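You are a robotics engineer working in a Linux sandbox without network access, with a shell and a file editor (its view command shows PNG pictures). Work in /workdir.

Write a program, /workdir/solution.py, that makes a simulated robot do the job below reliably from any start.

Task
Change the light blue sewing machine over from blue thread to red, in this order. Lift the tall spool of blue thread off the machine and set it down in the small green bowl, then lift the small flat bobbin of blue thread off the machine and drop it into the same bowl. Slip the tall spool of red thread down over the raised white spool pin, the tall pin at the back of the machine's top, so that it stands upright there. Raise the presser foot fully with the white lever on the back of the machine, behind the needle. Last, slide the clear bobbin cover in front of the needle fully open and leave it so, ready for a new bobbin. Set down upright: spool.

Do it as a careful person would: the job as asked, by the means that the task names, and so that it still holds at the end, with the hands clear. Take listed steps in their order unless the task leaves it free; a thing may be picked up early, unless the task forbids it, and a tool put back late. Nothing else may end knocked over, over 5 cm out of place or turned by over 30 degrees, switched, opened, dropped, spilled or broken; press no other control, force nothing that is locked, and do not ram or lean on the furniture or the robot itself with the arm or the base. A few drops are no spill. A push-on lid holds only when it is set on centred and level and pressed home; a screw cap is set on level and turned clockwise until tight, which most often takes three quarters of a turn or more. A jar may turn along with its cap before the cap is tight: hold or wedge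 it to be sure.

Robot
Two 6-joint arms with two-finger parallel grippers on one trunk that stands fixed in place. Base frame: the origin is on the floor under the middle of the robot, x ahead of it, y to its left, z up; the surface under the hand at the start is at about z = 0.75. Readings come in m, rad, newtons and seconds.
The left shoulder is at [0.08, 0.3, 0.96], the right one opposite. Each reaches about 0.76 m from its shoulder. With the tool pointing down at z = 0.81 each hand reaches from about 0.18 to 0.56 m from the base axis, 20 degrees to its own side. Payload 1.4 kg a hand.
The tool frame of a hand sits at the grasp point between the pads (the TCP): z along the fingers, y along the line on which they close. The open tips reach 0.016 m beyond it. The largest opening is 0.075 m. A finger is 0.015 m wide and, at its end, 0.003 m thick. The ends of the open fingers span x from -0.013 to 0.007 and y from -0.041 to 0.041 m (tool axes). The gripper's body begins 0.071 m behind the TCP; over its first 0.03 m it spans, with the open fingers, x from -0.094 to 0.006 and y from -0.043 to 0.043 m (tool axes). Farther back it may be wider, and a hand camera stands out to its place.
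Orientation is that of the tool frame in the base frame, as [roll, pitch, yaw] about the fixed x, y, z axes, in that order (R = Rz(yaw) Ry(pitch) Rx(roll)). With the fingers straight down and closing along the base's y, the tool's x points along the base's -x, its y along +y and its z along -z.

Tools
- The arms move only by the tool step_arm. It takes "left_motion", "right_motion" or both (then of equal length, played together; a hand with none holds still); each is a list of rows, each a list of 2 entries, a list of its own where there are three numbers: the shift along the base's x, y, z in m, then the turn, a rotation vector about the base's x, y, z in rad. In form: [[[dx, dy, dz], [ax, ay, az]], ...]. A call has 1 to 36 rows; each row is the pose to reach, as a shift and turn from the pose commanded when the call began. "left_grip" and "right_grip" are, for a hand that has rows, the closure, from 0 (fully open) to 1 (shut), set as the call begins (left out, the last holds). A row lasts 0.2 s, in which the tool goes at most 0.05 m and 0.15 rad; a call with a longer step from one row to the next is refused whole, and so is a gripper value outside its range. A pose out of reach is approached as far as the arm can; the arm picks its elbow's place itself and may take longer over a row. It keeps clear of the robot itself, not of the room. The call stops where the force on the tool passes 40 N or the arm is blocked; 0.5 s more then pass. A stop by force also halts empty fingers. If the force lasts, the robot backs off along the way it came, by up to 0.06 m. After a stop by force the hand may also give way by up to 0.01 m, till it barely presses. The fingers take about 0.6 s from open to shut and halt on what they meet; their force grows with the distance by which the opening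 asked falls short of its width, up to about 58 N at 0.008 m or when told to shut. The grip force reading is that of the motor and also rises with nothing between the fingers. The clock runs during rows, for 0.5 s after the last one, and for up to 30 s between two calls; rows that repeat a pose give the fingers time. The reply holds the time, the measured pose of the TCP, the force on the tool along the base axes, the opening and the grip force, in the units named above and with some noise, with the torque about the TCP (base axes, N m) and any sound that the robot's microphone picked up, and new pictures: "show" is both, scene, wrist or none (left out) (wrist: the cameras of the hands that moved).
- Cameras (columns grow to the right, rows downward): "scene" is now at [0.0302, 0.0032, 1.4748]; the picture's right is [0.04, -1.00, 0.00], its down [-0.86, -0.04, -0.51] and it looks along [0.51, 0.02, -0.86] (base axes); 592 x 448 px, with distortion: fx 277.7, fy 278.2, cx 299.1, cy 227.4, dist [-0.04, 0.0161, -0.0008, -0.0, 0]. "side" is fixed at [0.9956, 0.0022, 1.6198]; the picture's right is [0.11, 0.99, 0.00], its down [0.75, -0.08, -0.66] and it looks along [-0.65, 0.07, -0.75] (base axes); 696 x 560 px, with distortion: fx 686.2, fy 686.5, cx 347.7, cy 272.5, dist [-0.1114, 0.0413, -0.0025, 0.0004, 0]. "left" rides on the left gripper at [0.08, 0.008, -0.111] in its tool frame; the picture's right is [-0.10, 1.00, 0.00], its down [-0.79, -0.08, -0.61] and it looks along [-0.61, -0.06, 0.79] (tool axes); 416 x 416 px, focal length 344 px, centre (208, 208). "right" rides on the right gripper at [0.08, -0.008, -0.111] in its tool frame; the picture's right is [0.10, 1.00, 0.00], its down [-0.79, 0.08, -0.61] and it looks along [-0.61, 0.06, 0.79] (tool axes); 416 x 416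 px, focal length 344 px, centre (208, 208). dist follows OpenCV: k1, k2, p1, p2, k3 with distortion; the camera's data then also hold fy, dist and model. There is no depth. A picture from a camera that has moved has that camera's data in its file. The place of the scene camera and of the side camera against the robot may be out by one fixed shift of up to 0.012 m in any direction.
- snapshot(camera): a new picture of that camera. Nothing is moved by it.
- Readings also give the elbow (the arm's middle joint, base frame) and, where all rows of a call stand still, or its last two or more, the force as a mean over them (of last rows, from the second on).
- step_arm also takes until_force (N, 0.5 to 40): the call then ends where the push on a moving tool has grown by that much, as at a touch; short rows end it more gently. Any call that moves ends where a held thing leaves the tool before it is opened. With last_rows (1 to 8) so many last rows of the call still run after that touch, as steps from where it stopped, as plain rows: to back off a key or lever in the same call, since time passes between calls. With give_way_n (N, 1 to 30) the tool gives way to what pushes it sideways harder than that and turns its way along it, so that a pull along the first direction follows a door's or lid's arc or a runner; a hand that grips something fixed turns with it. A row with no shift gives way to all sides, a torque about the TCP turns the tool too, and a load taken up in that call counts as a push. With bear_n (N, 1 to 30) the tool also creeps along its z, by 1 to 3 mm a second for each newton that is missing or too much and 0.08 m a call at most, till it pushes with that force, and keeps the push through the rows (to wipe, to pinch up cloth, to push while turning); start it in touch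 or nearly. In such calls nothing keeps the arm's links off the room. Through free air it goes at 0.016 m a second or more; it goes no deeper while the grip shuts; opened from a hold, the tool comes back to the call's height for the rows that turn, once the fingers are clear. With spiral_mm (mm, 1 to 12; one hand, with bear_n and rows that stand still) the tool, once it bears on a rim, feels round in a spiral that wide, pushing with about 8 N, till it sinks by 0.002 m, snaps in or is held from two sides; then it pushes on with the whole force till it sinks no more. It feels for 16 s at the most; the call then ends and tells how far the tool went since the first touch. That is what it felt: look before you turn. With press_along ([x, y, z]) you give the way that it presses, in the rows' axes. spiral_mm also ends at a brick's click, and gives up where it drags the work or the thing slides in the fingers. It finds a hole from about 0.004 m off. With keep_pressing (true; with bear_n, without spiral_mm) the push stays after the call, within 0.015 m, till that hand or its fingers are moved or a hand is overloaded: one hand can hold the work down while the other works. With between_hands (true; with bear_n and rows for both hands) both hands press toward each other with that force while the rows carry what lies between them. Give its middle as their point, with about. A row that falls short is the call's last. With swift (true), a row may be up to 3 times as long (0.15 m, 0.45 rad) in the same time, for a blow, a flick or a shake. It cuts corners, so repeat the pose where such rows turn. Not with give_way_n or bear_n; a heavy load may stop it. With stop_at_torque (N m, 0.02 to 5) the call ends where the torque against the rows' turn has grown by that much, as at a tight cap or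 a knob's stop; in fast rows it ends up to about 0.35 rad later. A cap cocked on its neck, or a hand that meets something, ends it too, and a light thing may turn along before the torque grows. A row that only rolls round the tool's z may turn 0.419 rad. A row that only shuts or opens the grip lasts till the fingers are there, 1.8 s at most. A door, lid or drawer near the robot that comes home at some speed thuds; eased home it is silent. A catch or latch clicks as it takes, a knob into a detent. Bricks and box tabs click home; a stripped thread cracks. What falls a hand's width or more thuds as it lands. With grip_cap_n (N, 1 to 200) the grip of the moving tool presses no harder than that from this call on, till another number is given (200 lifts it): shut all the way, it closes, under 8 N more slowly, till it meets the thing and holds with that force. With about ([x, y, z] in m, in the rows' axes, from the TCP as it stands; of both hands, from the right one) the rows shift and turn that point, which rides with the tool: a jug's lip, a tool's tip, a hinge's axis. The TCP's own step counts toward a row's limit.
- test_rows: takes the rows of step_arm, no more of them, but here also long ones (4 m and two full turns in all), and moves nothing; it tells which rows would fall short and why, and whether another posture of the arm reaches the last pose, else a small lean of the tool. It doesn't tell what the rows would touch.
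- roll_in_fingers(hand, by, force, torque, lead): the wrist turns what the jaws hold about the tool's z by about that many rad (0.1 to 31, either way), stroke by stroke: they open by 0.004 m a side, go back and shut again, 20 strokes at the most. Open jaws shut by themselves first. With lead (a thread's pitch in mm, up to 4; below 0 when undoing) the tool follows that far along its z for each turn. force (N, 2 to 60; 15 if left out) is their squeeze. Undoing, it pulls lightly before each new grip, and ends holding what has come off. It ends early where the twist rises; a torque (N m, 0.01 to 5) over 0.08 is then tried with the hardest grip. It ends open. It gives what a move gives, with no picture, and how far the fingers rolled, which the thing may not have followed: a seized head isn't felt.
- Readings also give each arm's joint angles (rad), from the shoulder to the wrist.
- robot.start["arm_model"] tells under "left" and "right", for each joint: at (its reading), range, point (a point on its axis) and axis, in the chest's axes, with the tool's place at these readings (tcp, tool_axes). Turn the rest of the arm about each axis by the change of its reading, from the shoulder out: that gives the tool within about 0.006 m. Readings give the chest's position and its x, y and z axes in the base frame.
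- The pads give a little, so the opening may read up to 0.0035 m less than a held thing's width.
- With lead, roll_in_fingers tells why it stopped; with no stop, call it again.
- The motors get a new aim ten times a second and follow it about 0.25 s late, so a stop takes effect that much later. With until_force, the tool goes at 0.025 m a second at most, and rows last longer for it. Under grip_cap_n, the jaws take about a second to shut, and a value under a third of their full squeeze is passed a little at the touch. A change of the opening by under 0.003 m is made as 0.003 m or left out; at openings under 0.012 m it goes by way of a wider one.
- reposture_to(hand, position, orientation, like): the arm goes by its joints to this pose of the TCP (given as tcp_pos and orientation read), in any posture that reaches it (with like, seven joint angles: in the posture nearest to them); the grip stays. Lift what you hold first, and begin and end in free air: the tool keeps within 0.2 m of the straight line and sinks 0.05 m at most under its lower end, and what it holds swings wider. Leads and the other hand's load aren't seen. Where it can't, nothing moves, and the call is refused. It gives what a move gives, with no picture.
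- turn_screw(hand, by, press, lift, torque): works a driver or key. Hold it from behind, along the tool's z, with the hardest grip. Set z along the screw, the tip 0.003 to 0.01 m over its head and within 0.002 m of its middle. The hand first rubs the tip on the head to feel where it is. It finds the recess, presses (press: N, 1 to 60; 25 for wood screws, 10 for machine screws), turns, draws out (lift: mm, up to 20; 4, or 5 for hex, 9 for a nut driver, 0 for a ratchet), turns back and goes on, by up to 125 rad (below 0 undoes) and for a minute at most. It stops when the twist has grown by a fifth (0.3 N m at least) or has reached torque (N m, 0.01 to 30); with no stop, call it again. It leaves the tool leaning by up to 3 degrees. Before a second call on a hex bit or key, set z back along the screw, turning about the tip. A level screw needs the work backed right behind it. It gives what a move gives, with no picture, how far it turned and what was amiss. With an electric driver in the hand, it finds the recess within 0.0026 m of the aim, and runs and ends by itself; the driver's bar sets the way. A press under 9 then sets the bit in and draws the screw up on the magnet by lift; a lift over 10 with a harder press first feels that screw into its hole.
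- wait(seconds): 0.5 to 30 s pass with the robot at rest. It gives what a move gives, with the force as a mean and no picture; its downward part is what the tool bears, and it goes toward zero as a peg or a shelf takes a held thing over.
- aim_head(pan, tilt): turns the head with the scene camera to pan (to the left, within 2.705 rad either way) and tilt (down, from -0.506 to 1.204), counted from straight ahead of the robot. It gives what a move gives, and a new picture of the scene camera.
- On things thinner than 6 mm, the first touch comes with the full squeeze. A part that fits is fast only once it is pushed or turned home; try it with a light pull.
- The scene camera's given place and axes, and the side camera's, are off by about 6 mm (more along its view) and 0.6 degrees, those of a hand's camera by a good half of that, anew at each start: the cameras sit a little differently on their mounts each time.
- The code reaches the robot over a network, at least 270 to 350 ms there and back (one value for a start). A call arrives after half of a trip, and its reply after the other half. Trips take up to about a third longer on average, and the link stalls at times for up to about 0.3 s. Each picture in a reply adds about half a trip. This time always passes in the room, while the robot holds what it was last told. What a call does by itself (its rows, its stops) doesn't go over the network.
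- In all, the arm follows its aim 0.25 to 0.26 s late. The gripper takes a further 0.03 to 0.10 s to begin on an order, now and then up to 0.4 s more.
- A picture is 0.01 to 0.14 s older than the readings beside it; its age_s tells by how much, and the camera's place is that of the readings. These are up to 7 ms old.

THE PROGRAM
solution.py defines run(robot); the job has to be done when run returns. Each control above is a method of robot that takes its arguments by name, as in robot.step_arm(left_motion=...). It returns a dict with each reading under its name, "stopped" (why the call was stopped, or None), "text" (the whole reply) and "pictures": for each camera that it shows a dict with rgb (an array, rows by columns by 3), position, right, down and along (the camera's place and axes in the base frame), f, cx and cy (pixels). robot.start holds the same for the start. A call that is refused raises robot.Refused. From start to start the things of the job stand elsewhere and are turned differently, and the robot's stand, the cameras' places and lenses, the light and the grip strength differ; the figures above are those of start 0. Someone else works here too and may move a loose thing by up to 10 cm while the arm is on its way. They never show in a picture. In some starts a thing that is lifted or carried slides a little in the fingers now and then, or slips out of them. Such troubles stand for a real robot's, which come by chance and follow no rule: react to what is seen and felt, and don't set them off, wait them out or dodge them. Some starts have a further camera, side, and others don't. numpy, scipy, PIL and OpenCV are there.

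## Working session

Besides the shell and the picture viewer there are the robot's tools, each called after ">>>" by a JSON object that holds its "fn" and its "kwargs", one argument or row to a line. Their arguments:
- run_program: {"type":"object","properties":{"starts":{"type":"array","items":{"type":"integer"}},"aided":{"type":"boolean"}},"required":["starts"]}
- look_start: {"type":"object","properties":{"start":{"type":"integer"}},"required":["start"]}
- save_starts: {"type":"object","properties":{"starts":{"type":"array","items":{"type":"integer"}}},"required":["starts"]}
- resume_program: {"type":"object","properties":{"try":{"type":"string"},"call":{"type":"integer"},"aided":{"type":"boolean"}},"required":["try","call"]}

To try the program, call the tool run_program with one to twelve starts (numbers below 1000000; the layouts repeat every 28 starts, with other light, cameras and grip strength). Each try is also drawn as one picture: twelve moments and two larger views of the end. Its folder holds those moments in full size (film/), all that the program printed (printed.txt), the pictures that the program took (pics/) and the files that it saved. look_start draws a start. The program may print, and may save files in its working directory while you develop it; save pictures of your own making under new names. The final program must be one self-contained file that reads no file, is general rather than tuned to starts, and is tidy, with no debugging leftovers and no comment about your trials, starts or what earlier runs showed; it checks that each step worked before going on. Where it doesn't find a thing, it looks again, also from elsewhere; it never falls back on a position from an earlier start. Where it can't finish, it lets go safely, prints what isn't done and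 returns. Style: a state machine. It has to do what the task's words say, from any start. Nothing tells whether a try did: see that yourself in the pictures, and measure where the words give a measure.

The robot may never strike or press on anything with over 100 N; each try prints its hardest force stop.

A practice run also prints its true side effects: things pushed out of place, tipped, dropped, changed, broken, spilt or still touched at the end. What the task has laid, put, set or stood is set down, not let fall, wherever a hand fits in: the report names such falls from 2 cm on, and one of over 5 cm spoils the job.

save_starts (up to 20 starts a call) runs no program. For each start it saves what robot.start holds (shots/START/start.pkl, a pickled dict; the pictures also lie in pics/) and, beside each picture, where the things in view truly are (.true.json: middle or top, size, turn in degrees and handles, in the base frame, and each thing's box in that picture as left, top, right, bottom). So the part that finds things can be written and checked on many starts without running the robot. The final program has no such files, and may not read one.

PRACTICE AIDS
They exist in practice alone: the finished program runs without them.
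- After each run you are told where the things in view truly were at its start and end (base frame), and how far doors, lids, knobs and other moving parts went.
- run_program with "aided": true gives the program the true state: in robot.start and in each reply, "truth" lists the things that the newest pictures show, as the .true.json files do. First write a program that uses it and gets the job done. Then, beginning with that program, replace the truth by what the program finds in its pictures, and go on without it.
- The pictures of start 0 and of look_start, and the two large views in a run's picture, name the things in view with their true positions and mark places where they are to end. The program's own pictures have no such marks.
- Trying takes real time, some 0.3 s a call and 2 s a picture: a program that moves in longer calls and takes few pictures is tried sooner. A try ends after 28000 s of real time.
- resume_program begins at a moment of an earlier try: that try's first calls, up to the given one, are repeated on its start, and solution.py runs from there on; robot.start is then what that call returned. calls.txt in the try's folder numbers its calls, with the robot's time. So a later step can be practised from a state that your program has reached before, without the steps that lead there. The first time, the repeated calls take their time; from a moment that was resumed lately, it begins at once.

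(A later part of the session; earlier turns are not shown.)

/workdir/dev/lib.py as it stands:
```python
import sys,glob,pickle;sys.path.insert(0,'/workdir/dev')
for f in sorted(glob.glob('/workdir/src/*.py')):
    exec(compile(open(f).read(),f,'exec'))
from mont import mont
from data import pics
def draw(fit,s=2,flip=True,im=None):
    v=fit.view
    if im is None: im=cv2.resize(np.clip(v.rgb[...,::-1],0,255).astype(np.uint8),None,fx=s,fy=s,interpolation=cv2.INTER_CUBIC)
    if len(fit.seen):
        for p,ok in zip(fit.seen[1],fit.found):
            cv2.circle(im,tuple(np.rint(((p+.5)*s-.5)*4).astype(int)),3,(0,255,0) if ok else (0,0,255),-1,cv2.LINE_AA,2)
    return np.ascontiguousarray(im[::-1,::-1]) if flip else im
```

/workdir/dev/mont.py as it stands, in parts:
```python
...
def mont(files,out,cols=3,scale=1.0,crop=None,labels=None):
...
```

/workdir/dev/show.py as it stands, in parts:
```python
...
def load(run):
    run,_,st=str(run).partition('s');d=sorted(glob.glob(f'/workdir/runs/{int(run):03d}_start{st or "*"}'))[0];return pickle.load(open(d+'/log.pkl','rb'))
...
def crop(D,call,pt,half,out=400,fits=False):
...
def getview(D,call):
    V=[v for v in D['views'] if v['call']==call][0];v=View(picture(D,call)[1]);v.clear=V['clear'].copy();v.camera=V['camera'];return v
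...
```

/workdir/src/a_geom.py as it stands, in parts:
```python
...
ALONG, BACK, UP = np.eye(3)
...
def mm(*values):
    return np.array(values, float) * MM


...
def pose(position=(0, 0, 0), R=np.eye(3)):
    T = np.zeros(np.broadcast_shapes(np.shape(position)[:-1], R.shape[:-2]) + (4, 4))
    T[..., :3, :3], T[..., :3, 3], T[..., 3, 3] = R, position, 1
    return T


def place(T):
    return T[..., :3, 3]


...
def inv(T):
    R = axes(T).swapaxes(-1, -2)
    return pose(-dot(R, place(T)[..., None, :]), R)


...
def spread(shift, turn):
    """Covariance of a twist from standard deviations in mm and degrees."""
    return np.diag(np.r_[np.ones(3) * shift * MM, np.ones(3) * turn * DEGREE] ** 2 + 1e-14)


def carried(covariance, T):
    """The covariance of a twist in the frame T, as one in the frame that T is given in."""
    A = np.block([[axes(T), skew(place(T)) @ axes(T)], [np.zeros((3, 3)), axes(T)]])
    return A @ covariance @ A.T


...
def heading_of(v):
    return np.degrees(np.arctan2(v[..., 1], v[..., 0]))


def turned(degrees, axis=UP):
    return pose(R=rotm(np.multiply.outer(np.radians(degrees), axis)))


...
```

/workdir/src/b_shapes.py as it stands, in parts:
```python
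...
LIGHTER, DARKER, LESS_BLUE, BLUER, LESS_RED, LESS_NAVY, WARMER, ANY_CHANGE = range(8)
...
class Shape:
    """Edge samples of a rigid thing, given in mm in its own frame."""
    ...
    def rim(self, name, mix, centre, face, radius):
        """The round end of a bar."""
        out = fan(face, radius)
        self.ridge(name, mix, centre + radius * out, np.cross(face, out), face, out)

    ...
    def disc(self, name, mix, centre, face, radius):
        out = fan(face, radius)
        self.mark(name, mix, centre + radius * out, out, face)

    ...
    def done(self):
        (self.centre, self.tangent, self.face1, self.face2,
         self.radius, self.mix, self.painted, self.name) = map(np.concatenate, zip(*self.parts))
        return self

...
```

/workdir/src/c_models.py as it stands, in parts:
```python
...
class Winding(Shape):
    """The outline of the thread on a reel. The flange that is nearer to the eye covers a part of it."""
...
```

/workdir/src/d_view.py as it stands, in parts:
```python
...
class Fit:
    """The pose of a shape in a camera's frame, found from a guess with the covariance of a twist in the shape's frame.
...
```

>>> {"fn": "run_program", "kwargs": {
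  "starts": [7,3,14,19,20,9,12,17],
  "aided": true
}}

```text
start 7: the program ran to its end; ended at 585 s after 221 calls; force stops 0; side effects: none; picture: runs/024_start7/film.png
truly, at the start (base frame, m): thread spool middle [0.65, 0.017, 1.008], turned 0.0 degrees; small bowl middle [0.322, -0.165, 0.773], turned 104.0 degrees; wound bobbin middle [0.67, -0.006, 0.996], turned 0.0 degrees; thread spool middle [0.677, 0.135, 0.772], turned -92.0 degrees; spool pin seat top [0.65, 0.017, 0.986], turned 0.0 degrees; presser foot lever middle [0.501, 0.059, 0.885], turned to -0.0 degrees (shut 0.0, open 55.0); bobbin cover middle [0.503, -0.041, 0.816], slid to 0.0 (shut 0.0, open 0.034); empty bobbin middle [0.545, -0.3, 0.756], turned 0.0 degrees; wound bobbin middle [0.535, -0.18, 0.756], turned 0.0 degrees; dotted cotton patch middle [0.602, -0.436, 0.751], its own corners [[0.539, -0.524, 0.751], [0.667, -0.518, 0.751], [0.662, -0.351, 0.751], [0.535, -0.358, 0.752]], 100% lying open; tension dial middle [0.517, -0.054, 0.954], turned to 80.0 degrees (shut 0.0, open 160.0); stitch dial middle [0.574, -0.07, 0.947], turned to 40.0 degrees (shut 0.0, open 280.0); presser foot middle [0.5, 0.012, 0.843], slid to -0.0 (shut 0.0, open 0.008); sewing machine middle [0.573, -0.013, 0.875], turned 0.0 degrees; thread spool middle [0.725, -0.29, 0.772], turned 0.0 degrees; reverse lever middle [0.655, -0.063, 0.851], slid to -0.0 (shut 0.0, open 0.012)
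truly, at the end (base frame, m): thread spool middle [0.323, -0.159, 0.779], turned -74.0 degrees; small bowl middle [0.322, -0.165, 0.773], turned 104.0 degrees; wound bobbin middle [0.331, -0.177, 0.767], turned 36.0 degrees; thread spool middle [0.651, 0.017, 1.008], turned -83.0 degrees; spool pin seat top [0.65, 0.017, 0.986], turned 0.0 degrees; presser foot lever middle [0.501, 0.06, 0.913], turned to 54.9 degrees (shut 0.0, open 55.0); bobbin cover middle [0.503, -0.075, 0.816], slid to 0.034 (shut 0.0, open 0.034); tension dial middle [0.517, -0.055, 0.954], turned to 80.0 degrees (shut 0.0, open 160.0); stitch dial middle [0.574, -0.07, 0.947], turned to 40.0 degrees (shut 0.0, open 280.0); empty bobbin middle [0.545, -0.3, 0.756], turned 0.0 degrees; wound bobbin middle [0.535, -0.18, 0.756], turned 0.0 degrees; needle bar middle [0.502, -0.001, 0.873], slid to 0.0004 (shut 0.0, open 0.022); presser foot middle [0.5, 0.012, 0.851], slid to 0.0078 (shut 0.0, open 0.008)
truly, parts that move: presser foot lever turns from 0 (shut) to 55 (open) degrees: -0 at the start, -0 to 55 on the way, 54.9 at the end; bobbin cover slides from 0 (shut) to 34 (open) mm: 0 at the start, 0 to 34 on the way, 34 at the end; tension dial turns from 0 (shut) to 160 (open) degrees: 80 at the start, 80 to 80 on the way, 80 at the end; stitch dial turns from 0 (shut) to 280 (open) degrees: 40 at the start, 40 to 40 on the way, 40 at the end; presser foot slides from 0 (shut) to 8 (open) mm: -0 at the start, -0 to 7.8 on the way, 7.8 at the end; reverse lever slides from 0 (shut) to 12 (open) mm: -0 at the start, -0 to -0 on the way, -0 at the end; accessory drawer slides from 0 (shut) to 60 (open) mm: 0 at the start, 0 to 0 on the way, 0 at the end; handwheel turns from 0 (shut) to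 360 (open) degrees: -0 at the start, -0 to -0 on the way, -0 at the end
STAND_ON_TOP: there is no place to stand the blue bobbin

start 3: the program ran to its end; ended at 451 s after 177 calls; force stops 0; side effects: none; picture: runs/024_start3/film.png
truly, at the start (base frame, m): thread spool middle [0.65, -0.083, 1.008], turned 0.0 degrees; small bowl middle [0.29, -0.19, 0.773], turned 158.0 degrees; wound bobbin middle [0.67, -0.106, 0.996], turned 0.0 degrees; thread spool middle [0.674, -0.029, 0.772], turned 148.0 degrees; spool pin seat top [0.65, -0.083, 0.986], turned 0.0 degrees; presser foot lever middle [0.501, -0.041, 0.885], turned to -0.0 degrees (shut 0.0, open 55.0); bobbin cover middle [0.503, -0.141, 0.816], slid to 0.0 (shut 0.0, open 0.034); wound bobbin middle [0.535, -0.28, 0.756], turned 0.0 degrees; stitch dial middle [0.574, -0.17, 0.947], turned to 40.0 degrees (shut 0.0, open 280.0); presser foot middle [0.5, -0.088, 0.843], slid to -0.0 (shut 0.0, open 0.008); sewing machine middle [0.573, -0.113, 0.875], turned 0.0 degrees; accessory drawer middle [0.615, -0.135, 0.767], slid to 0.0 (shut 0.0, open 0.06); dotted cotton patch middle [0.602, -0.536, 0.751], its own corners [[0.539, -0.624, 0.751], [0.667, -0.618, 0.751], [0.662, -0.451, 0.751], [0.535, -0.458, 0.752]], 100% lying open; winder spindle middle [0.67, -0.106, 0.995], turned to -0.0 degrees (shut 0.0, open 360.0); power switch middle [0.713, -0.141, 0.853], slid to -0.0 (shut 0.0, open 0.01); thread spool middle [0.725, -0.39, 0.772], turned 0.0 degrees
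truly, at the end (base frame, m): thread spool middle [0.294, -0.188, 0.779], turned 60.0 degrees; small bowl middle [0.29, -0.19, 0.773], turned 158.0 degrees; wound bobbin middle [0.287, -0.209, 0.767], turned -37.0 degrees; thread spool middle [0.651, -0.084, 1.008], turned 108.0 degrees; spool pin seat top [0.65, -0.083, 0.986], turned 0.0 degrees; presser foot lever middle [0.501, -0.04, 0.913], turned to 54.9 degrees (shut 0.0, open 55.0); bobbin cover middle [0.503, -0.175, 0.816], slid to 0.034 (shut 0.0, open 0.034); tension dial middle [0.517, -0.155, 0.954], turned to 80.0 degrees (shut 0.0, open 160.0); stitch dial middle [0.574, -0.17, 0.947], turned to 40.0 degrees (shut 0.0, open 280.0); needle bar middle [0.502, -0.101, 0.873], slid to 0.0002 (shut 0.0, open 0.022); presser foot middle [0.5, -0.088, 0.851], slid to 0.0078 (shut 0.0, open 0.008); wound bobbin middle [0.535, -0.28, 0.756], turned 0.0 degrees; sewing machine middle [0.573, -0.114, 0.875], turned 0.0 degrees; empty bobbin middle [0.545, -0.4, 0.756], turned 0.0 degrees; spool pin middle [0.65, -0.083, 1.008], slid to 0.0303 (shut 0.0, open 0.032); winder spindle middle [0.67, -0.106, 0.995], turned to -2.1 degrees (shut 0.0, open 360.0)
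truly, parts that move: presser foot lever turns from 0 (shut) to 55 (open) degrees: -0 at the start, -0 to 55 on the way, 54.9 at the end; bobbin cover slides from 0 (shut) to 34 (open) mm: 0 at the start, 0 to 34 on the way, 34 at the end; stitch dial turns from 0 (shut) to 280 (open) degrees: 40 at the start, 40 to 40 on the way, 40 at the end; presser foot slides from 0 (shut) to 8 (open) mm: -0 at the start, -0 to 7.8 on the way, 7.8 at the end; accessory drawer slides from 0 (shut) to 60 (open) mm: 0 at the start, 0 to 0 on the way, 0 at the end; winder spindle turns from 0 (shut) to 360 (open) degrees: -0 at the start, -2.1 to -0 on the way, -2.1 at the end; power switch slides from 0 (shut) to 10 (open) mm: -0 at the start, -0 to -0 on the way, -0 at the end; handwheel turns from 0 (shut) to 360 (open) degrees: -0 at the start, -0 to -0 on the way, -0 at the end

start 14: the program ran to its end; ended at 653 s after 245 calls; force stops 0; side effects: none; picture: runs/024_start14/film.png
truly, at the start (base frame, m): thread spool middle [0.7, 0.017, 1.008], turned 0.0 degrees; small bowl middle [0.383, -0.085, 0.773], turned 98.0 degrees; wound bobbin middle [0.72, -0.006, 0.996], turned 0.0 degrees; thread spool middle [0.739, 0.143, 0.772], turned 23.0 degrees; spool pin seat top [0.7, 0.017, 0.986], turned 0.0 degrees; presser foot lever middle [0.551, 0.059, 0.885], turned to -0.0 degrees (shut 0.0, open 55.0); bobbin cover middle [0.553, -0.041, 0.816], slid to 0.0 (shut 0.0, open 0.034); empty bobbin middle [0.595, -0.3, 0.756], turned 0.0 degrees; wound bobbin middle [0.585, -0.18, 0.756], turned 0.0 degrees; tension dial middle [0.567, -0.054, 0.954], turned to 80.0 degrees (shut 0.0, open 160.0); dotted cotton patch middle [0.652, -0.436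, 0.751], its own corners [[0.589, -0.524, 0.751], [0.717, -0.518, 0.751], [0.712, -0.351, 0.751], [0.585, -0.358, 0.752]], 100% lying open; presser foot middle [0.55, 0.012, 0.843], slid to -0.0 (shut 0.0, open 0.008); stitch dial middle [0.624, -0.07, 0.947], turned to 40.0 degrees (shut 0.0, open 280.0); sewing machine middle [0.623, -0.013, 0.875], turned 0.0 degrees; reverse lever middle [0.705, -0.063, 0.851], slid to -0.0 (shut 0.0, open 0.012); thread spool middle [0.775, -0.29, 0.772], turned 0.0 degrees
truly, at the end (base frame, m): thread spool middle [0.385, -0.086, 0.779], turned -88.0 degrees; small bowl middle [0.383, -0.085, 0.773], turned 98.0 degrees; wound bobbin middle [0.384, -0.067, 0.767], turned 1.0 degrees; thread spool middle [0.699, 0.017, 1.008], turned 24.0 degrees; spool pin seat top [0.7, 0.017, 0.986], turned 0.0 degrees; presser foot lever middle [0.551, 0.06, 0.913], turned to 54.9 degrees (shut 0.0, open 55.0); bobbin cover middle [0.553, -0.075, 0.816], slid to 0.034 (shut 0.0, open 0.034); tension dial middle [0.567, -0.055, 0.954], turned to 80.0 degrees (shut 0.0, open 160.0); stitch dial middle [0.624, -0.07, 0.947], turned to 40.0 degrees (shut 0.0, open 280.0); empty bobbin middle [0.595, -0.3, 0.756], turned 0.0 degrees; wound bobbin middle [0.585, -0.18, 0.756], turned 0.0 degrees; presser foot middle [0.55, 0.012, 0.851], slid to 0.0078 (shut 0.0, open 0.008); needle bar middle [0.552, -0.001, 0.873], slid to 0.0002 (shut 0.0, open 0.022)
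truly, parts that move: presser foot lever turns from 0 (shut) to 55 (open) degrees: -0 at the start, -0 to 55 on the way, 54.9 at the end; bobbin cover slides from 0 (shut) to 34 (open) mm: 0 at the start, 0 to 34 on the way, 34 at the end; tension dial turns from 0 (shut) to 160 (open) degrees: 80 at the start, 80 to 80 on the way, 80 at the end; presser foot slides from 0 (shut) to 8 (open) mm: -0 at the start, -0 to 7.8 on the way, 7.8 at the end; stitch dial turns from 0 (shut) to 280 (open) degrees: 40 at the start, 40 to 40 on the way, 40 at the end; reverse lever slides from 0 (shut) to 12 (open) mm: -0 at the start, -0 to -0 on the way, -0 at the end; handwheel turns from 0 (shut) to 360 (open) degrees: -0 at the start, -0 to -0 on the way, -0 at the end; accessory drawer slides from 0 (shut) to 60 (open) mm: 0 at the start, 0 to 0 on the way, 0 at the end

start 19: the program ran to its end; ended at 671 s after 262 calls; force stops 0; side effects: none; picture: runs/024_start19/film.png
truly, at the start (base frame, m): thread spool middle [0.7, 0.017, 1.008], turned 0.0 degrees; small bowl middle [0.358, -0.058, 0.773], turned -171.0 degrees; wound bobbin middle [0.72, -0.006, 0.996], turned 0.0 degrees; thread spool middle [0.762, 0.137, 0.772], turned 33.0 degrees; spool pin seat top [0.7, 0.017, 0.986], turned 0.0 degrees; presser foot lever middle [0.551, 0.059, 0.885], turned to -0.0 degrees (shut 0.0, open 55.0); empty bobbin middle [0.595, -0.3, 0.756], turned 0.0 degrees; wound bobbin middle [0.585, -0.18, 0.756], turned 0.0 degrees; tension dial middle [0.567, -0.054, 0.954], turned to 80.0 degrees (shut 0.0, open 160.0); dotted cotton patch middle [0.652, -0.436, 0.751], its own corners [[0.589, -0.524, 0.751], [0.717, -0.518, 0.751], [0.712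, -0.351, 0.751], [0.585, -0.358, 0.752]], 100% lying open; presser foot middle [0.55, 0.012, 0.843], slid to -0.0 (shut 0.0, open 0.008); stitch dial middle [0.624, -0.07, 0.947], turned to 40.0 degrees (shut 0.0, open 280.0); sewing machine middle [0.623, -0.013, 0.875], turned 0.0 degrees; reverse lever middle [0.705, -0.063, 0.851], slid to -0.0 (shut 0.0, open 0.012); thread spool middle [0.775, -0.29, 0.772], turned 0.0 degrees; accessory drawer middle [0.665, -0.035, 0.767], slid to 0.0 (shut 0.0, open 0.06)
truly, at the end (base frame, m): thread spool middle [0.355, -0.056, 0.779], turned 13.0 degrees; small bowl middle [0.358, -0.058, 0.773], turned -171.0 degrees; wound bobbin middle [0.363, -0.038, 0.767], turned 177.0 degrees; thread spool middle [0.701, 0.017, 1.008], turned 11.0 degrees; spool pin seat top [0.7, 0.017, 0.986], turned 0.0 degrees; presser foot lever middle [0.551, 0.06, 0.913], turned to 54.9 degrees (shut 0.0, open 55.0); bobbin cover middle [0.553, -0.075, 0.816], slid to 0.034 (shut 0.0, open 0.034); tension dial middle [0.567, -0.054, 0.954], turned to 80.0 degrees (shut 0.0, open 160.0); stitch dial middle [0.624, -0.07, 0.947], turned to 40.0 degrees (shut 0.0, open 280.0); empty bobbin middle [0.595, -0.3, 0.756], turned 0.0 degrees; presser foot middle [0.55, 0.012, 0.851], slid to 0.0078 (shut 0.0, open 0.008); needle bar middle [0.552, -0.001, 0.873], slid to 0.0003 (shut 0.0, open 0.022); wound bobbin middle [0.585, -0.18, 0.756], turned 0.0 degrees
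truly, parts that move: presser foot lever turns from 0 (shut) to 55 (open) degrees: -0 at the start, -0 to 55 on the way, 54.9 at the end; tension dial turns from 0 (shut) to 160 (open) degrees: 80 at the start, 80 to 80 on the way, 80 at the end; presser foot slides from 0 (shut) to 8 (open) mm: -0 at the start, -0 to 7.8 on the way, 7.8 at the end; stitch dial turns from 0 (shut) to 280 (open) degrees: 40 at the start, 40 to 40 on the way, 40 at the end; reverse lever slides from 0 (shut) to 12 (open) mm: -0 at the start, -0 to -0 on the way, -0 at the end; accessory drawer slides from 0 (shut) to 60 (open) mm: 0 at the start, 0 to 0 on the way, 0 at the end; spool pin slides from 0 (shut) to 32 (open) mm: 32 at the start, 28.6 to 32 on the way, 28.6 at the end; winder spindle turns from 0 (shut) to 360 (open) degrees: -0 at the start, -1.3 to -0 on the way, -1.3 at the end
RAISE_FOOT: the presser foot is not fully up
RAISE_FOOT: the presser foot is not fully up

start 20: the program ran to its end; ended at 410 s after 148 calls; force stops 0; side effects: none; picture: runs/024_start20/film.png
truly, at the start (base frame, m): thread spool middle [0.7, -0.033, 1.008], turned 0.0 degrees; small bowl middle [0.337, -0.227, 0.773], turned 165.0 degrees; wound bobbin middle [0.72, -0.056, 0.996], turned 0.0 degrees; thread spool middle [0.741, 0.046, 0.772], turned 154.0 degrees; spool pin seat top [0.7, -0.033, 0.986], turned 0.0 degrees; presser foot lever middle [0.551, 0.009, 0.885], turned to -0.0 degrees (shut 0.0, open 55.0); wound bobbin middle [0.585, -0.23, 0.756], turned 0.0 degrees; empty bobbin middle [0.595, -0.35, 0.756], turned 0.0 degrees; tension dial middle [0.567, -0.104, 0.954], turned to 80.0 degrees (shut 0.0, open 160.0); stitch dial middle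 [0.624, -0.12, 0.947], turned to 40.0 degrees (shut 0.0, open 280.0); presser foot middle [0.55, -0.038, 0.843], slid to -0.0 (shut 0.0, open 0.008); sewing machine middle [0.623, -0.063, 0.875], turned 0.0 degrees; dotted cotton patch middle [0.652, -0.486, 0.751], its own corners [[0.589, -0.574, 0.751], [0.717, -0.568, 0.751], [0.712, -0.401, 0.751], [0.585, -0.408, 0.752]], 100% lying open; reverse lever middle [0.705, -0.113, 0.851], slid to -0.0 (shut 0.0, open 0.012); accessory drawer middle [0.665, -0.085, 0.767], slid to 0.0 (shut 0.0, open 0.06); thread spool middle [0.775, -0.34, 0.772], turned 0.0 degrees
truly, at the end (base frame, m): thread spool middle [0.34, -0.226, 0.779], turned 37.0 degrees; small bowl middle [0.337, -0.227, 0.773], turned 165.0 degrees; wound bobbin middle [0.329, -0.21, 0.767], turned 27.0 degrees; thread spool middle [0.741, 0.046, 0.772], turned 154.0 degrees; spool pin seat top [0.7, -0.033, 0.986], turned 0.0 degrees; presser foot lever middle [0.551, 0.009, 0.885], turned to -0.0 degrees (shut 0.0, open 55.0); bobbin cover middle [0.553, -0.091, 0.816], slid to 0.0 (shut 0.0, open 0.034); needle bar middle [0.552, -0.051, 0.873], slid to 0.0003 (shut 0.0, open 0.022); presser foot middle [0.55, -0.038, 0.843], slid to -0.0 (shut 0.0, open 0.008); tension dial middle [0.567, -0.104, 0.954], turned to 80.0 degrees (shut 0.0, open 160.0); sewing machine middle [0.623, -0.063, 0.875], turned 0.0 degrees; stitch dial middle [0.624, -0.12, 0.947], turned to 40.0 degrees (shut 0.0, open 280.0); spool pin middle [0.7, -0.033, 1.01], slid to 0.032 (shut 0.0, open 0.032); winder spindle middle [0.72, -0.056, 0.995], turned to -1.0 degrees (shut 0.0, open 360.0); accessory drawer middle [0.665, -0.085, 0.767], slid to 0.0 (shut 0.0, open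 0.06); reverse lever middle [0.705, -0.113, 0.851], slid to -0.0 (shut 0.0, open 0.012)
truly, parts that move: presser foot lever turns from 0 (shut) to 55 (open) degrees: -0 at the start, -0 to -0 on the way, -0 at the end; tension dial turns from 0 (shut) to 160 (open) degrees: 80 at the start, 80 to 80 on the way, 80 at the end; stitch dial turns from 0 (shut) to 280 (open) degrees: 40 at the start, 40 to 40 on the way, 40 at the end; presser foot slides from 0 (shut) to 8 (open) mm: -0 at the start, -0 to -0 on the way, -0 at the end; reverse lever slides from 0 (shut) to 12 (open) mm: -0 at the start, -0 to -0 on the way, -0 at the end; accessory drawer slides from 0 (shut) to 60 (open) mm: 0 at the start, 0 to 0 on the way, 0 at the end; bobbin cover slides from 0 (shut) to 34 (open) mm: 0 at the start, 0 to 0 on the way, 0 at the end; spool pin slides from 0 (shut) to 32 (open) mm: 32 at the start, 32 to 32 on the way, 32 at the end
GRASP: no hand can take the red spool where it is
GRASP: no hand can take the red spool where it is
GRASP: no hand can take the red spool where it is
GRASP: no hand can take the red spool where it is
DEV STOP

start 9: the program ran to its end; ended at 524 s after 205 calls; force stops 0; side effects: spool pin was changed; picture: runs/024_start9/film.png
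truly, at the start (base frame, m): thread spool middle [0.65, -0.033, 1.008], turned 0.0 degrees; small bowl middle [0.332, -0.178, 0.773], turned -52.0 degrees; wound bobbin middle [0.67, -0.056, 0.996], turned 0.0 degrees; thread spool middle [0.691, 0.018, 0.772], turned -174.0 degrees; spool pin seat top [0.65, -0.033, 0.986], turned 0.0 degrees; presser foot lever middle [0.501, 0.009, 0.885], turned to -0.0 degrees (shut 0.0, open 55.0); empty bobbin middle [0.545, -0.35, 0.756], turned 0.0 degrees; wound bobbin middle [0.535, -0.23, 0.756], turned 0.0 degrees; tension dial middle [0.517, -0.104, 0.954], turned to 80.0 degrees (shut 0.0, open 160.0); stitch dial middle [0.574, -0.12, 0.947], turned to 40.0 degrees (shut 0.0, open 280.0); presser foot middle [0.5, -0.038, 0.843], slid to -0.0 (shut 0.0, open 0.008); dotted cotton patch middle [0.602, -0.486, 0.751], its own corners [[0.539, -0.574, 0.751], [0.667, -0.568, 0.751], [0.662, -0.401, 0.751], [0.535, -0.408, 0.752]], 100% lying open; sewing machine middle [0.573, -0.063, 0.875], turned 0.0 degrees; reverse lever middle [0.655, -0.113, 0.851], slid to -0.0 (shut 0.0, open 0.012); accessory drawer middle [0.615, -0.085, 0.767], slid to 0.0 (shut 0.0, open 0.06); thread spool middle [0.725, -0.34, 0.772], turned 0.0 degrees
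truly, at the end (base frame, m): thread spool middle [0.33, -0.173, 0.779], turned 4.0 degrees; small bowl middle [0.332, -0.178, 0.773], turned -52.0 degrees; wound bobbin middle [0.326, -0.193, 0.767], turned -34.0 degrees; thread spool middle [0.65, -0.033, 1.008], turned -140.0 degrees; spool pin seat top [0.65, -0.033, 0.986], turned 0.0 degrees; presser foot lever middle [0.501, 0.01, 0.913], turned to 54.9 degrees (shut 0.0, open 55.0); bobbin cover middle [0.503, -0.125, 0.816], slid to 0.034 (shut 0.0, open 0.034); tension dial middle [0.517, -0.105, 0.954], turned to 80.0 degrees (shut 0.0, open 160.0); stitch dial middle [0.574, -0.12, 0.947], turned to 40.0 degrees (shut 0.0, open 280.0); needle bar middle [0.502, -0.051, 0.873], slid to 0.0004 (shut 0.0, open 0.022); presser foot middle [0.5, -0.038, 0.851], slid to 0.0078 (shut 0.0, open 0.008); wound bobbin middle [0.535, -0.23, 0.756], turned 0.0 degrees; empty bobbin middle [0.545, -0.35, 0.756], turned 0.0 degrees; sewing machine middle [0.573, -0.064, 0.875], turned 0.0 degrees
truly, parts that move: presser foot lever turns from 0 (shut) to 55 (open) degrees: -0 at the start, -0 to 55 on the way, 54.9 at the end; tension dial turns from 0 (shut) to 160 (open) degrees: 80 at the start, 80 to 80 on the way, 80 at the end; stitch dial turns from 0 (shut) to 280 (open) degrees: 40 at the start, 40 to 40 on the way, 40 at the end; presser foot slides from 0 (shut) to 8 (open) mm: -0 at the start, -0 to 7.8 on the way, 7.8 at the end; reverse lever slides from 0 (shut) to 12 (open) mm: -0 at the start, -0 to -0 on the way, -0 at the end; accessory drawer slides from 0 (shut) to 60 (open) mm: 0 at the start, 0 to 0 on the way, 0 at the end; spool pin slides from 0 (shut) to 32 (open) mm: 32 at the start,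 20.6 to 32 on the way, 20.6 at the end; winder spindle turns from 0 (shut) to 360 (open) degrees: -0 at the start, -2 to -0 on the way, -2 at the end

start 12: the program ran to its end; ended at 564 s after 214 calls; force stops 0; side effects: none; picture: runs/024_start12/film.png
truly, at the start (base frame, m): thread spool middle [0.65, 0.017, 1.008], turned 0.0 degrees; small bowl middle [0.34, -0.201, 0.773], turned -130.0 degrees; wound bobbin middle [0.67, -0.006, 0.996], turned 0.0 degrees; thread spool middle [0.695, 0.133, 0.772], turned 41.0 degrees; spool pin seat top [0.65, 0.017, 0.986], turned 0.0 degrees; presser foot lever middle [0.501, 0.059, 0.885], turned to -0.0 degrees (shut 0.0, open 55.0); bobbin cover middle [0.503, -0.041, 0.816], slid to 0.0 (shut 0.0, open 0.034); empty bobbin middle [0.545, -0.3, 0.756], turned 0.0 degrees; wound bobbin middle [0.535, -0.18, 0.756], turned 0.0 degrees; dotted cotton patch middle [0.602, -0.436, 0.751], its own corners [[0.539, -0.524, 0.751], [0.667, -0.518, 0.751], [0.662, -0.351, 0.751], [0.535, -0.358, 0.752]], 100% lying open; stitch dial middle [0.574, -0.07, 0.947], turned to 40.0 degrees (shut 0.0, open 280.0); presser foot middle [0.5, 0.012, 0.843], slid to -0.0 (shut 0.0, open 0.008); thread spool middle [0.725, -0.29, 0.772], turned 0.0 degrees; sewing machine middle [0.573, -0.013, 0.875], turned 0.0 degrees; button middle [0.6, -0.61, 0.752], turned 160.0 degrees; power switch middle [0.713, -0.041, 0.853], slid to -0.0 (shut 0.0, open 0.01)
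truly, at the end (base frame, m): thread spool middle [0.344, -0.204, 0.779], turned -37.0 degrees; small bowl middle [0.34, -0.201, 0.773], turned -129.0 degrees; wound bobbin middle [0.33, -0.217, 0.767], turned -42.0 degrees; thread spool middle [0.65, 0.016, 1.008], turned 38.0 degrees; spool pin seat top [0.65, 0.017, 0.986], turned 0.0 degrees; presser foot lever middle [0.501, 0.06, 0.913], turned to 54.9 degrees (shut 0.0, open 55.0); bobbin cover middle [0.503, -0.075, 0.816], slid to 0.034 (shut 0.0, open 0.034); tension dial middle [0.517, -0.055, 0.954], turned to 80.0 degrees (shut 0.0, open 160.0); stitch dial middle [0.574, -0.07, 0.947], turned to 40.0 degrees (shut 0.0, open 280.0); empty bobbin middle [0.545, -0.3, 0.756], turned 0.0 degrees; wound bobbin middle [0.535, -0.18, 0.756], turned 0.0 degrees; needle bar middle [0.502, -0.001, 0.873], slid to 0.0003 (shut 0.0, open 0.022); presser foot middle [0.5, 0.012, 0.851], slid to 0.0078 (shut 0.0, open 0.008)
truly, parts that move: presser foot lever turns from 0 (shut) to 55 (open) degrees: -0 at the start, -0 to 55 on the way, 54.9 at the end; bobbin cover slides from 0 (shut) to 34 (open) mm: 0 at the start, 0 to 34 on the way, 34 at the end; stitch dial turns from 0 (shut) to 280 (open) degrees: 40 at the start, 40 to 40 on the way, 40 at the end; presser foot slides from 0 (shut) to 8 (open) mm: -0 at the start, -0 to 7.8 on the way, 7.8 at the end; power switch slides from 0 (shut) to 10 (open) mm: -0 at the start, -0 to -0 on the way, -0 at the end; winder spindle turns from 0 (shut) to 360 (open) degrees: -0 at the start, -1.6 to -0 on the way, -1.6 at the end; handwheel turns from 0 (shut) to 360 (open) degrees: -0 at the start, -0 to -0 on the way, -0 at the end; tension dial turns from 0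 (shut) to 160 (open) degrees: 80 at the start, 80 to 80 on the way, 80 at the end

start 17: the program ran to its end; ended at 446 s after 172 calls; force stops 0; side effects: none; picture: runs/024_start17/film.png
truly, at the start (base frame, m): thread spool middle [0.65, 0.017, 1.008], turned 0.0 degrees; small bowl middle [0.337, 0.009, 0.773], turned -10.0 degrees; wound bobbin middle [0.67, -0.006, 0.996], turned 0.0 degrees; thread spool middle [0.693, 0.082, 0.772], turned 153.0 degrees; spool pin seat top [0.65, 0.017, 0.986], turned 0.0 degrees; presser foot lever middle [0.501, 0.059, 0.885], turned to -0.0 degrees (shut 0.0, open 55.0); empty bobbin middle [0.545, -0.3, 0.756], turned 0.0 degrees; wound bobbin middle [0.535, -0.18, 0.756], turned 0.0 degrees; dotted cotton patch middle [0.602, -0.436, 0.751], its own corners [[0.539, -0.524, 0.751], [0.667, -0.518, 0.751], [0.662, -0.351, 0.751], [0.535, -0.358, 0.752]], 100% lying open; stitch dial middle [0.574, -0.07, 0.947], turned to 40.0 degrees (shut 0.0, open 280.0); presser foot middle [0.5, 0.012, 0.843], slid to -0.0 (shut 0.0, open 0.008); sewing machine middle [0.573, -0.013, 0.875], turned 0.0 degrees; thread spool middle [0.725, -0.29, 0.772], turned 0.0 degrees; reverse lever middle [0.655, -0.063, 0.851], slid to -0.0 (shut 0.0, open 0.012); accessory drawer middle [0.615, -0.035, 0.767], slid to 0.0 (shut 0.0, open 0.06); button middle [0.6, -0.61, 0.752], turned 160.0 degrees
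truly, at the end (base frame, m): thread spool middle [0.341, 0.007, 0.779], turned -67.0 degrees; small bowl middle [0.337, 0.009, 0.773], turned -10.0 degrees; wound bobbin middle [0.319, 0.022, 0.767], turned 104.0 degrees; thread spool middle [0.649, 0.017, 1.008], turned 164.0 degrees; spool pin seat top [0.65, 0.017, 0.986], turned 0.0 degrees; presser foot lever middle [0.501, 0.06, 0.913], turned to 54.9 degrees (shut 0.0, open 55.0); bobbin cover middle [0.503, -0.075, 0.816], slid to 0.034 (shut 0.0, open 0.034); tension dial middle [0.517, -0.055, 0.954], turned to 80.0 degrees (shut 0.0, open 160.0); stitch dial middle [0.574, -0.07, 0.947], turned to 40.0 degrees (shut 0.0, open 280.0); empty bobbin middle [0.545, -0.3, 0.756], turned 0.0 degrees; wound bobbin middle [0.535, -0.18, 0.756], turned 0.0 degrees; needle bar middle [0.502, -0.001, 0.873], slid to 0.0001 (shut 0.0, open 0.022); presser foot middle [0.5, 0.012, 0.851], slid to 0.0078 (shut 0.0, open 0.008)
truly, parts that move: presser foot lever turns from 0 (shut) to 55 (open) degrees: -0 at the start, -0 to 55 on the way, 54.9 at the end; stitch dial turns from 0 (shut) to 280 (open) degrees: 40 at the start, 40 to 40 on the way, 40 at the end; presser foot slides from 0 (shut) to 8 (open) mm: -0 at the start, -0 to 7.8 on the way, 7.8 at the end; reverse lever slides from 0 (shut) to 12 (open) mm: -0 at the start, -0 to -0 on the way, -0 at the end; accessory drawer slides from 0 (shut) to 60 (open) mm: 0 at the start, 0 to 0 on the way, 0 at the end; bobbin cover slides from 0 (shut) to 34 (open) mm: 0 at the start, 0 to 34 on the way, 34 at the end; winder spindle turns from 0 (shut) to 360 (open) degrees: -0 at the start, -0.1 to -0 on the way, -0.1 at the end; handwheel turns from 0 (shut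) to 360 (open) degrees: -0 at the start, -0 to -0 on the way, -0 at the end
```

```bash
cd /workdir/runs; for d in 024_*; do echo $d $(grep offsets $d/out.txt | awk '{print $2}' | head -0) $(grep offsets $d/out.txt | cut -c10-) $(grep '^==' $d/out.txt | tail -1); done
```

```text
024_start12 right [ 0.3 0.2 0.4 5. 0.7 -1.5] left [-0.3 0.1 0.2 3.9 -0.8 -0.6] == CLEAR_HANDS #213 t=821
024_start14 right [-0.3 0.3 0.1 2.1 1.4 -2.3] left [ 0.1 0.1 0. 2.6 -0.3 0.2] == CLEAR_HANDS #244 t=910
024_start17 right [-0.3 0.3 -0.2 2.8 -2.3 -0.5] left [-0.1 0.1 0.2 3.4 0.8 0.8] == CLEAR_HANDS #171 t=625
024_start19 right [ 0.3 0.1 -0.1 -0.6 0.8 1.3] left [-0.2 -0. 0.1 2.8 1.3 4.7] == CLEAR_HANDS #261 t=970
024_start20 right [ 0.2 -0.1 -0.1 0.7 0.6 3. ] left [-0.2 0. 0. -1.3 -0.3 1.1] == GRASP #148 t=599
024_start3 right [ 0.4 0.3 0.1 -4.3 1.8 -2.5] left [-0.1 0. 0. -0.8 2.1 -0.3] == CLEAR_HANDS #176 t=634
024_start7 right [ 0.2 0.1 -0.1 -4.2 1.2 1.9] left [ 0.1 0.2 0.1 -2.3 -0.1 2.2] == CLEAR_HANDS #220 t=869
024_start9 right [ 0. -0. -0. -1.3 0.7 1. ] left [ 0.1 0.1 -0.1 -0. 2.2 1.7] == CLEAR_HANDS #204 t=783
```

```bash
cd /workdir/dev; cat > /tmp/t.py <<'E'
from show import *
for r in ('24s9','24s19','24s3','24s7','24s14','24s12','24s17'):
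    D=load(r);last=None;out=[]
    for i,e in enumerate(D['log']):
        for t in e['o'].get('truth',[]):
            if t['name']=='spool pin' and t.get('now')!=last: last=t.get('now');out.append((i,last))
    print(r,out)
E
python < /tmp/t.py; cd ../runs; for s in 9 19 3; do echo "-- $s"; sed -n '/== SLIP_ON_PIN/,/== FIND/p' 024_start$s/out.txt | grep "offset\|glide" | sed 's/fits.*\]\] //' | cut -c1-130; done
```

```text
24s9 [(4, 0.032), (167, 0.0207), (168, 0.0206)]
24s19 [(4, 0.032), (192, 0.0286)]
24s3 [(45, 0.032), (137, 0.0303)]
24s7 [(50, 0.032), (179, 0.0314)]
24s14 [(61, 0.032), (200, 0.0319), (202, 0.0318), (203, 0.0317)]
24s12 [(48, 0.032)]
24s17 [(45, 0.032), (127, 0.0314), (129, 0.0313)]
-- 9
    => offset [ 0.9 -1.3 14.6] miss [ 2.6 -2.3] kin [ 2.2 -1.5 14.1] lean 3.8 [('spool pin', 0.032)]
    => offset [-3.8  3.3 18.3] miss [-1.6  2. ] kin [-3.   2.7 17.9] lean 2.8 [('spool pin', 0.032)]
    => offset [-2.7  4.4 11.9] miss [-1.4  3.7] kin [-3.6  3.7 11.1] lean 1.5 [('spool pin', 0.032)]
    => offset [-3.1 -0.2  8.9] miss [-2.2 -0.7] kin [-3.4 -0.2  8.4] lean 0.6 [('spool pin', 0.032)]
    => offset [-1.6  0.7 18.2] miss [ 0.6 -0.6] kin [-1.2  0.4 17.9] lean 0.7 [('spool pin', 0.032)]
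    => offset [ 0.3 -1.1 -5.3] miss [-0.2 -0.8] kin [ 0.9 -0.9 -5.3] lean 1.6 [('spool pin', 0.032)]
  #167 glide miss [-0.5 -0.4  2.7  0.   0.1 -0.1] q3 1.17
  #169 glide miss [ 0.4 -0.2 -0.9  0.1  0.1  0.1] q3 1.42
-- 19
    => offset [-2.1  0.1  8.6] miss [-1.2 -0.4] kin [-1.2 -0.4  9.1] lean 0.4 [('spool pin', 0.032)]
    => offset [-3.4  2.7 19.2] miss [-1.1  1.4] kin [-2.4  2.2 19.4] lean 0.1 [('spool pin', 0.032)]
    => offset [-1.6  2.2 15.8] miss [0.3 1.2] kin [-1.   1.7 15.8] lean 2.6 [('spool pin', 0.032)]
    => offset [-1.5  0.4 11.1] miss [-0.2 -0.3] kin [-0.5  0.4 11.2] lean 1.0 [('spool pin', 0.032)]
    => offset [ 1.5 -0.8 -3.8] miss [ 1.2 -0.6] kin [ 2.5 -1.2 -4.3] lean 0.2 [('spool pin', 0.032)]
  #192 glide miss [ 0.8 -0.7 -0.7 -0.  -0.4  0.1] q3 1.13
  #194 glide miss [ 0.2  0.3  0.7  0.1  0.1 -0.1] q3 1.40
-- 3
    => offset [-4.5  3.  10.9] miss [-3.4  2.3] kin [-3.2  0.4 11.4] lean 1.0 [('spool pin', 0.032)]
    => offset [-1.6  1.  20. ] miss [ 0.7 -0.5] kin [ 0.4 -0.4 20.1] lean 0.1 [('spool pin', 0.032)]
    => offset [ 1.2 -0.8 -5.5] miss [ 0.7 -0.5] kin [ 3.7 -2.4 -5.1] lean 1.7 [('spool pin', 0.032)]
  #137 glide miss [ 0.4  0.1  4.1 -0.2 -0.3  0. ] q3 1.16
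  #138 glide miss [ 0.4  0.1  1.2 -0.2 -0.3  0. ] q3 1.16
  #140 glide miss [ 0.5 -0.1 -1.6 -0.   0.2 -0.1] q3 1.45
```

```bash
cd /workdir/dev && cat > /tmp/t.py <<'E'
from show import *
ims=[];lab=[]
for r,lo in (('24s9',167),('24s19',192),('24s3',137),('23s21',135)):
    D=load(r);cs=[V['call'] for V in D['views'] if V['call']<lo][-4:]
    for c in cs: ims.append(crop(D,c,mm(0,0,295),38,400,True));lab.append(f'{r} {c}')
    V=[V for V in D['views'] if V['call']==cs[-2]][0];print(r,V['side'],V['q'].round(2),(place(V['held'])*1e3).round(1),heading_of(V['tool'][:3,2]).round(),np.degrees(np.arcsin(V['tool'][2,2])).round())
mont(ims,'/tmp/m.png',4,1,labels=lab)
E
python < /tmp/t.py
```

```text
24s9 left [ 0.5   0.78  0.97  0.04  1.51 -0.04] [33.7  0.1  4.2] -30.0 -13.0
24s19 left [ 0.44  0.82  0.96 -0.09  1.64 -0.07] [34.2  0.1  4.5] -20.0 -10.0
24s3 left [ 0.58  0.86  1.   -0.24  1.6   0.02] [35.7  0.2 -0.5] -30.0 -3.0
23s21 left [ 0.62  0.81  1.   -0.19  1.69 -0.02] [37.3 -0.3  3.1] -30.0 -7.0
```

View /tmp/m.png

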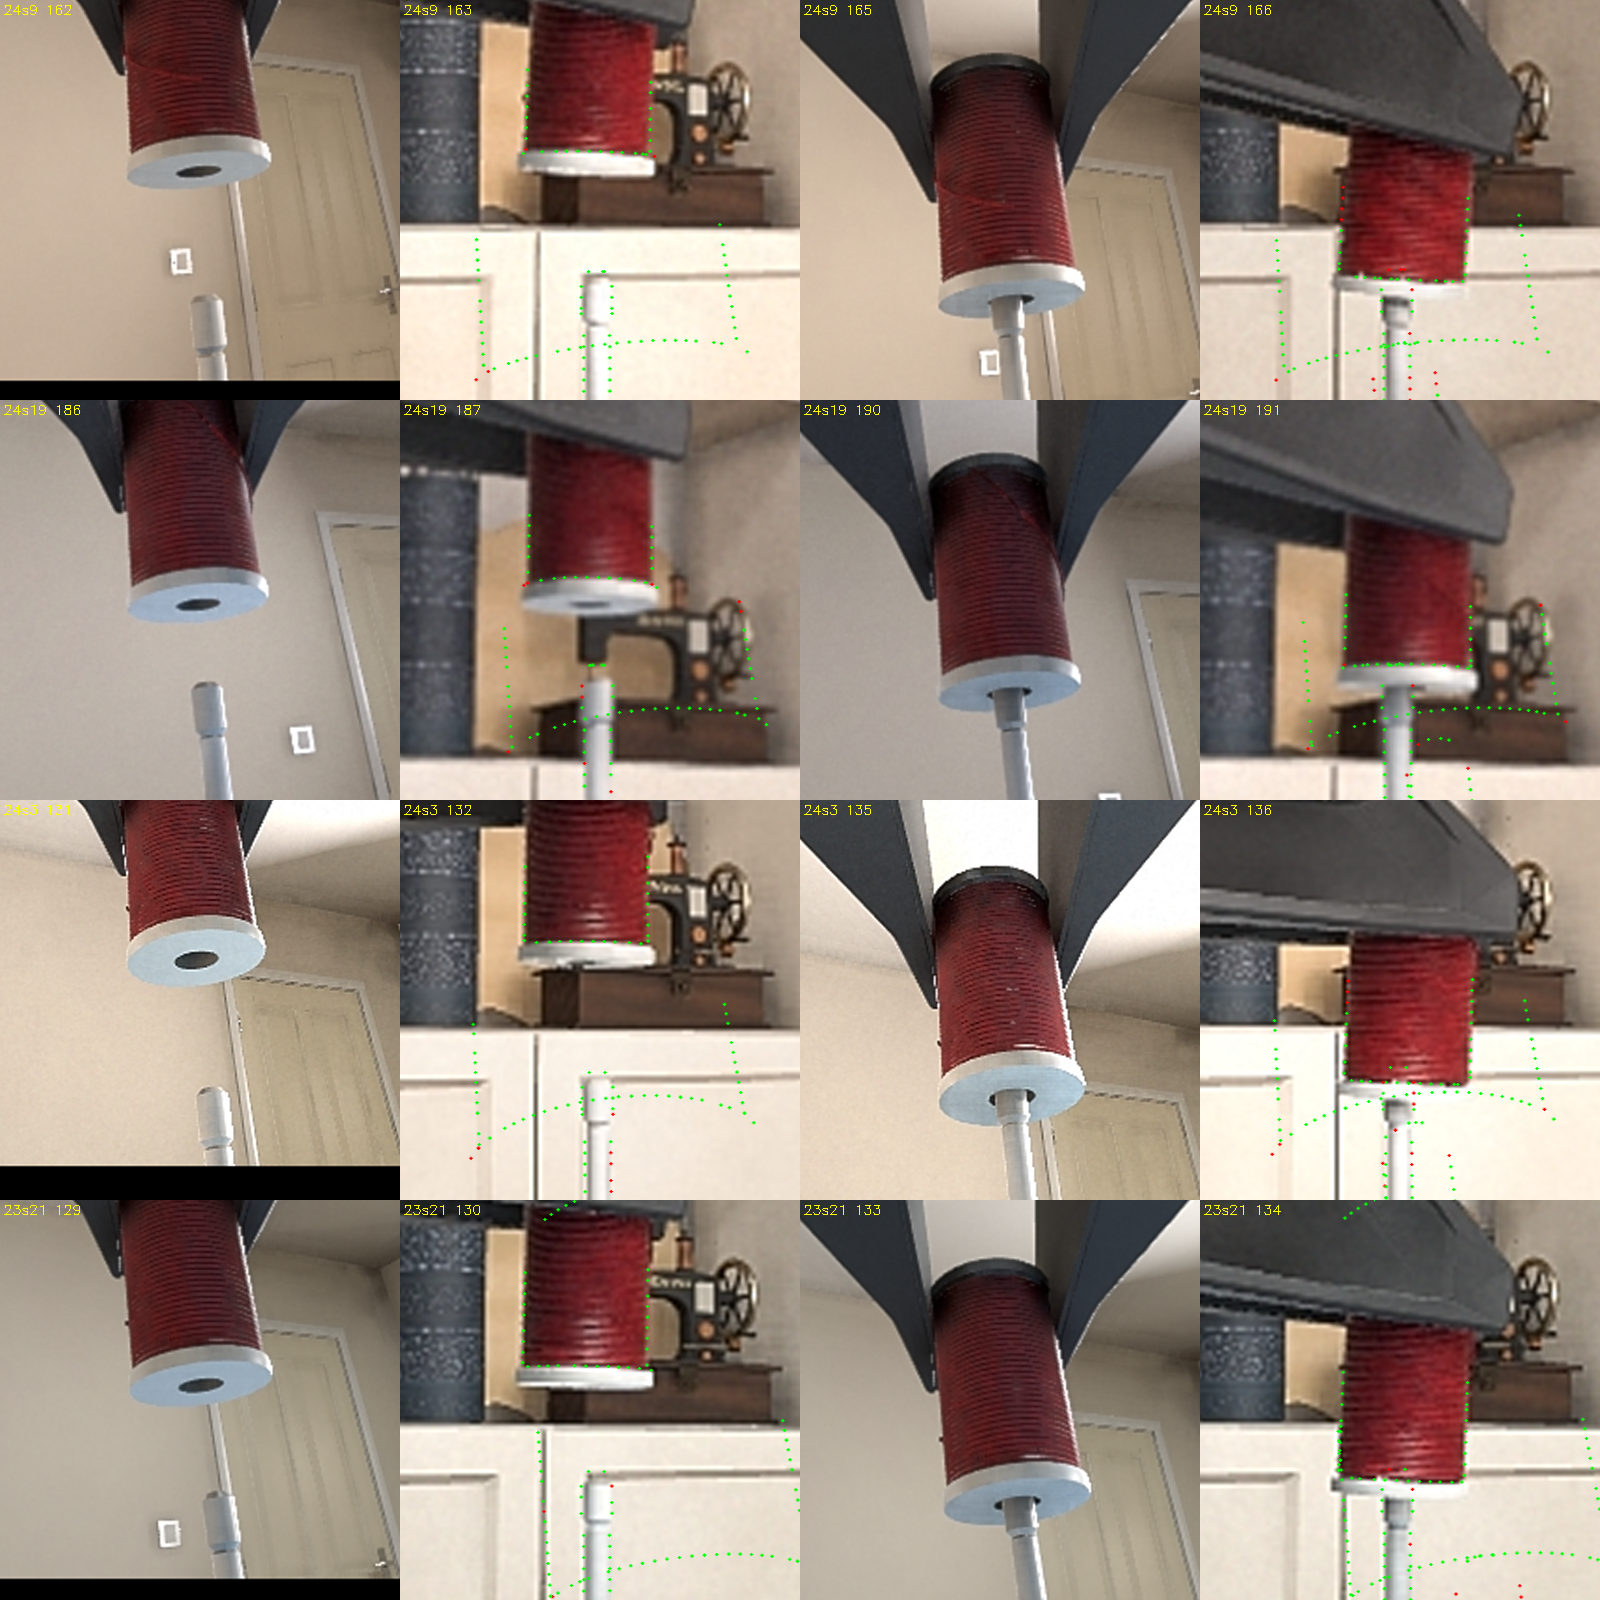

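```bash
cd /workdir/dev && cat > /tmp/t.py <<'E'
from show import *
np.set_printoptions(linewidth=220, suppress=True, precision=1)
class Full(Winding):
    def __init__(s,bore,rim):
        super().__init__(LESS_RED,11.8,3.1,41.1,13)
        if bore: s.disc('bore',LIGHTER,(0,0,0),-UP,4)
        if rim: s.rim('rim',ANY_CHANGE,(0,0,0),-UP,13)
    def edges(s,eye):
        a=Winding.edges(s,eye);b=Shape.edges(s,eye);k=np.isin(s.name[b[0]],('bore','rim'));k0=~np.isin(s.name[a[0]],('bore','rim'))
        return tuple(np.concatenate([x[k0],y[k]]) for x,y in zip(a,b))
S=[Full(*f).done() for f in ((0,0),(1,0),(1,1))]
sw=lambda H:np.degrees(np.arctan2(H[0,2],H[2,2]))
for r in ('24s9','24s19','24s3','23s21','23s26','23s4','23s1','24s14'):
    D=load(r);txt=open(glob.glob('/workdir/runs/0%s_start%s/out.txt'%tuple(r.split('s')))[0]).read()
    import re
    c0=int(re.findall(r'== SLIP_ON_PIN #(\d+)',txt)[0]);Vs=[V for V in D['views'] if V['call']>=c0 and V['side']=='left'];H0=Vs[0]['held'];rows=[]
    for V in Vs:
        if V['gap']>.03: break
        v=getview(D,V['call']);row=[]
        for sh in S:
            guess=pose(place(H0)*[1,0,1])@turned(sw(H0),BACK)
            doubt=carried(spread([2,.25,2],[.35,4,.1]),pose(place(inv(guess))[2]*UP))
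            f=Fit(v,sh,inv(V['mount'])@guess,doubt);H=V['mount']@f.pose;row+=[sw(H)-sw(H0),*((place(H)-place(H0))[[0,2]]*1e3),f.share]
        rows.append(row)
    rows=np.array(rows);print(r,len(rows),'mean',rows.mean(0),'sd',rows.std(0))
E
python < /tmp/t.py
```

```text
24s9 7 mean [-1.2  0.   0.7  0.9 -1.5 -0.2  1.1  0.9 -1.4 -0.2  1.1  0.9] sd [1.2 0.7 1.  0.  1.1 0.7 1.1 0.1 0.2 0.3 0.7 0.1]
24s19 6 mean [-0.6 -0.1  0.2  0.9 -1.7 -0.4  0.3  0.9 -1.1 -0.3  0.4  0.9] sd [1.1 0.3 0.3 0.  0.1 0.1 0.2 0.  0.2 0.2 0.5 0. ]
24s3 4 mean [-1.1 -0.1  0.3  0.9 -1.2 -0.2  0.5  1.  -0.9  0.1  0.1  1. ] sd [0.4 0.4 0.7 0.1 0.1 0.1 0.2 0.  0.1 0.1 0.1 0. ]
23s21 5 mean [-1.5  0.4  1.2  1.  -1.4  0.4  1.1  1.  -1.   0.6  0.7  1. ] sd [0.  0.1 0.2 0.  0.1 0.  0.1 0.  0.1 0.1 0.1 0. ]
23s26 0 mean nan sd nan
23s4 7 mean [ 2.2  1.9 -2.5  0.8  2.2  1.9 -2.5  0.8 -1.2 -0.1  0.1  0.8] sd [0.2 0.1 0.3 0.  0.2 0.1 0.3 0.  0.6 0.5 1.6 0.1]
23s1 8 mean [-0.8 -0.3  0.1  1.  -0.9 -0.3  0.2  0.9 -1.  -0.4  0.4  1. ] sd [0.6 0.4 0.6 0.  0.5 0.3 0.5 0.1 0.1 0.1 0.1 0. ]
24s14 7 mean [-0.3  2.2  1.4  0.8 -1.3  2.   1.6  0.9 -0.6  2.1  1.5  0.9] sd [1.  0.2 0.2 0.  0.3 0.1 0.1 0.  0.2 0.1 0.3 0. ]<stdin>:25: RuntimeWarning: Mean of empty slice.
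numpy/_core/_methods.py:144: RuntimeWarning: invalid value encountered in scalar divide
  ret = ret.dtype.type(ret / rcount)
numpy/_core/_methods.py:222: RuntimeWarning: Degrees of freedom <= 0 for slice
  ret = _var(a, axis=axis, dtype=dtype, out=out, ddof=ddof,
numpy/_core/_methods.py:180: RuntimeWarning: invalid value encountered in divide
  arrmean = um.true_divide(arrmean, div, out=arrmean,
numpy/_core/_methods.py:214: RuntimeWarning: invalid value encountered in scalar divide
  ret = ret.dtype.type(ret / rcount)
```

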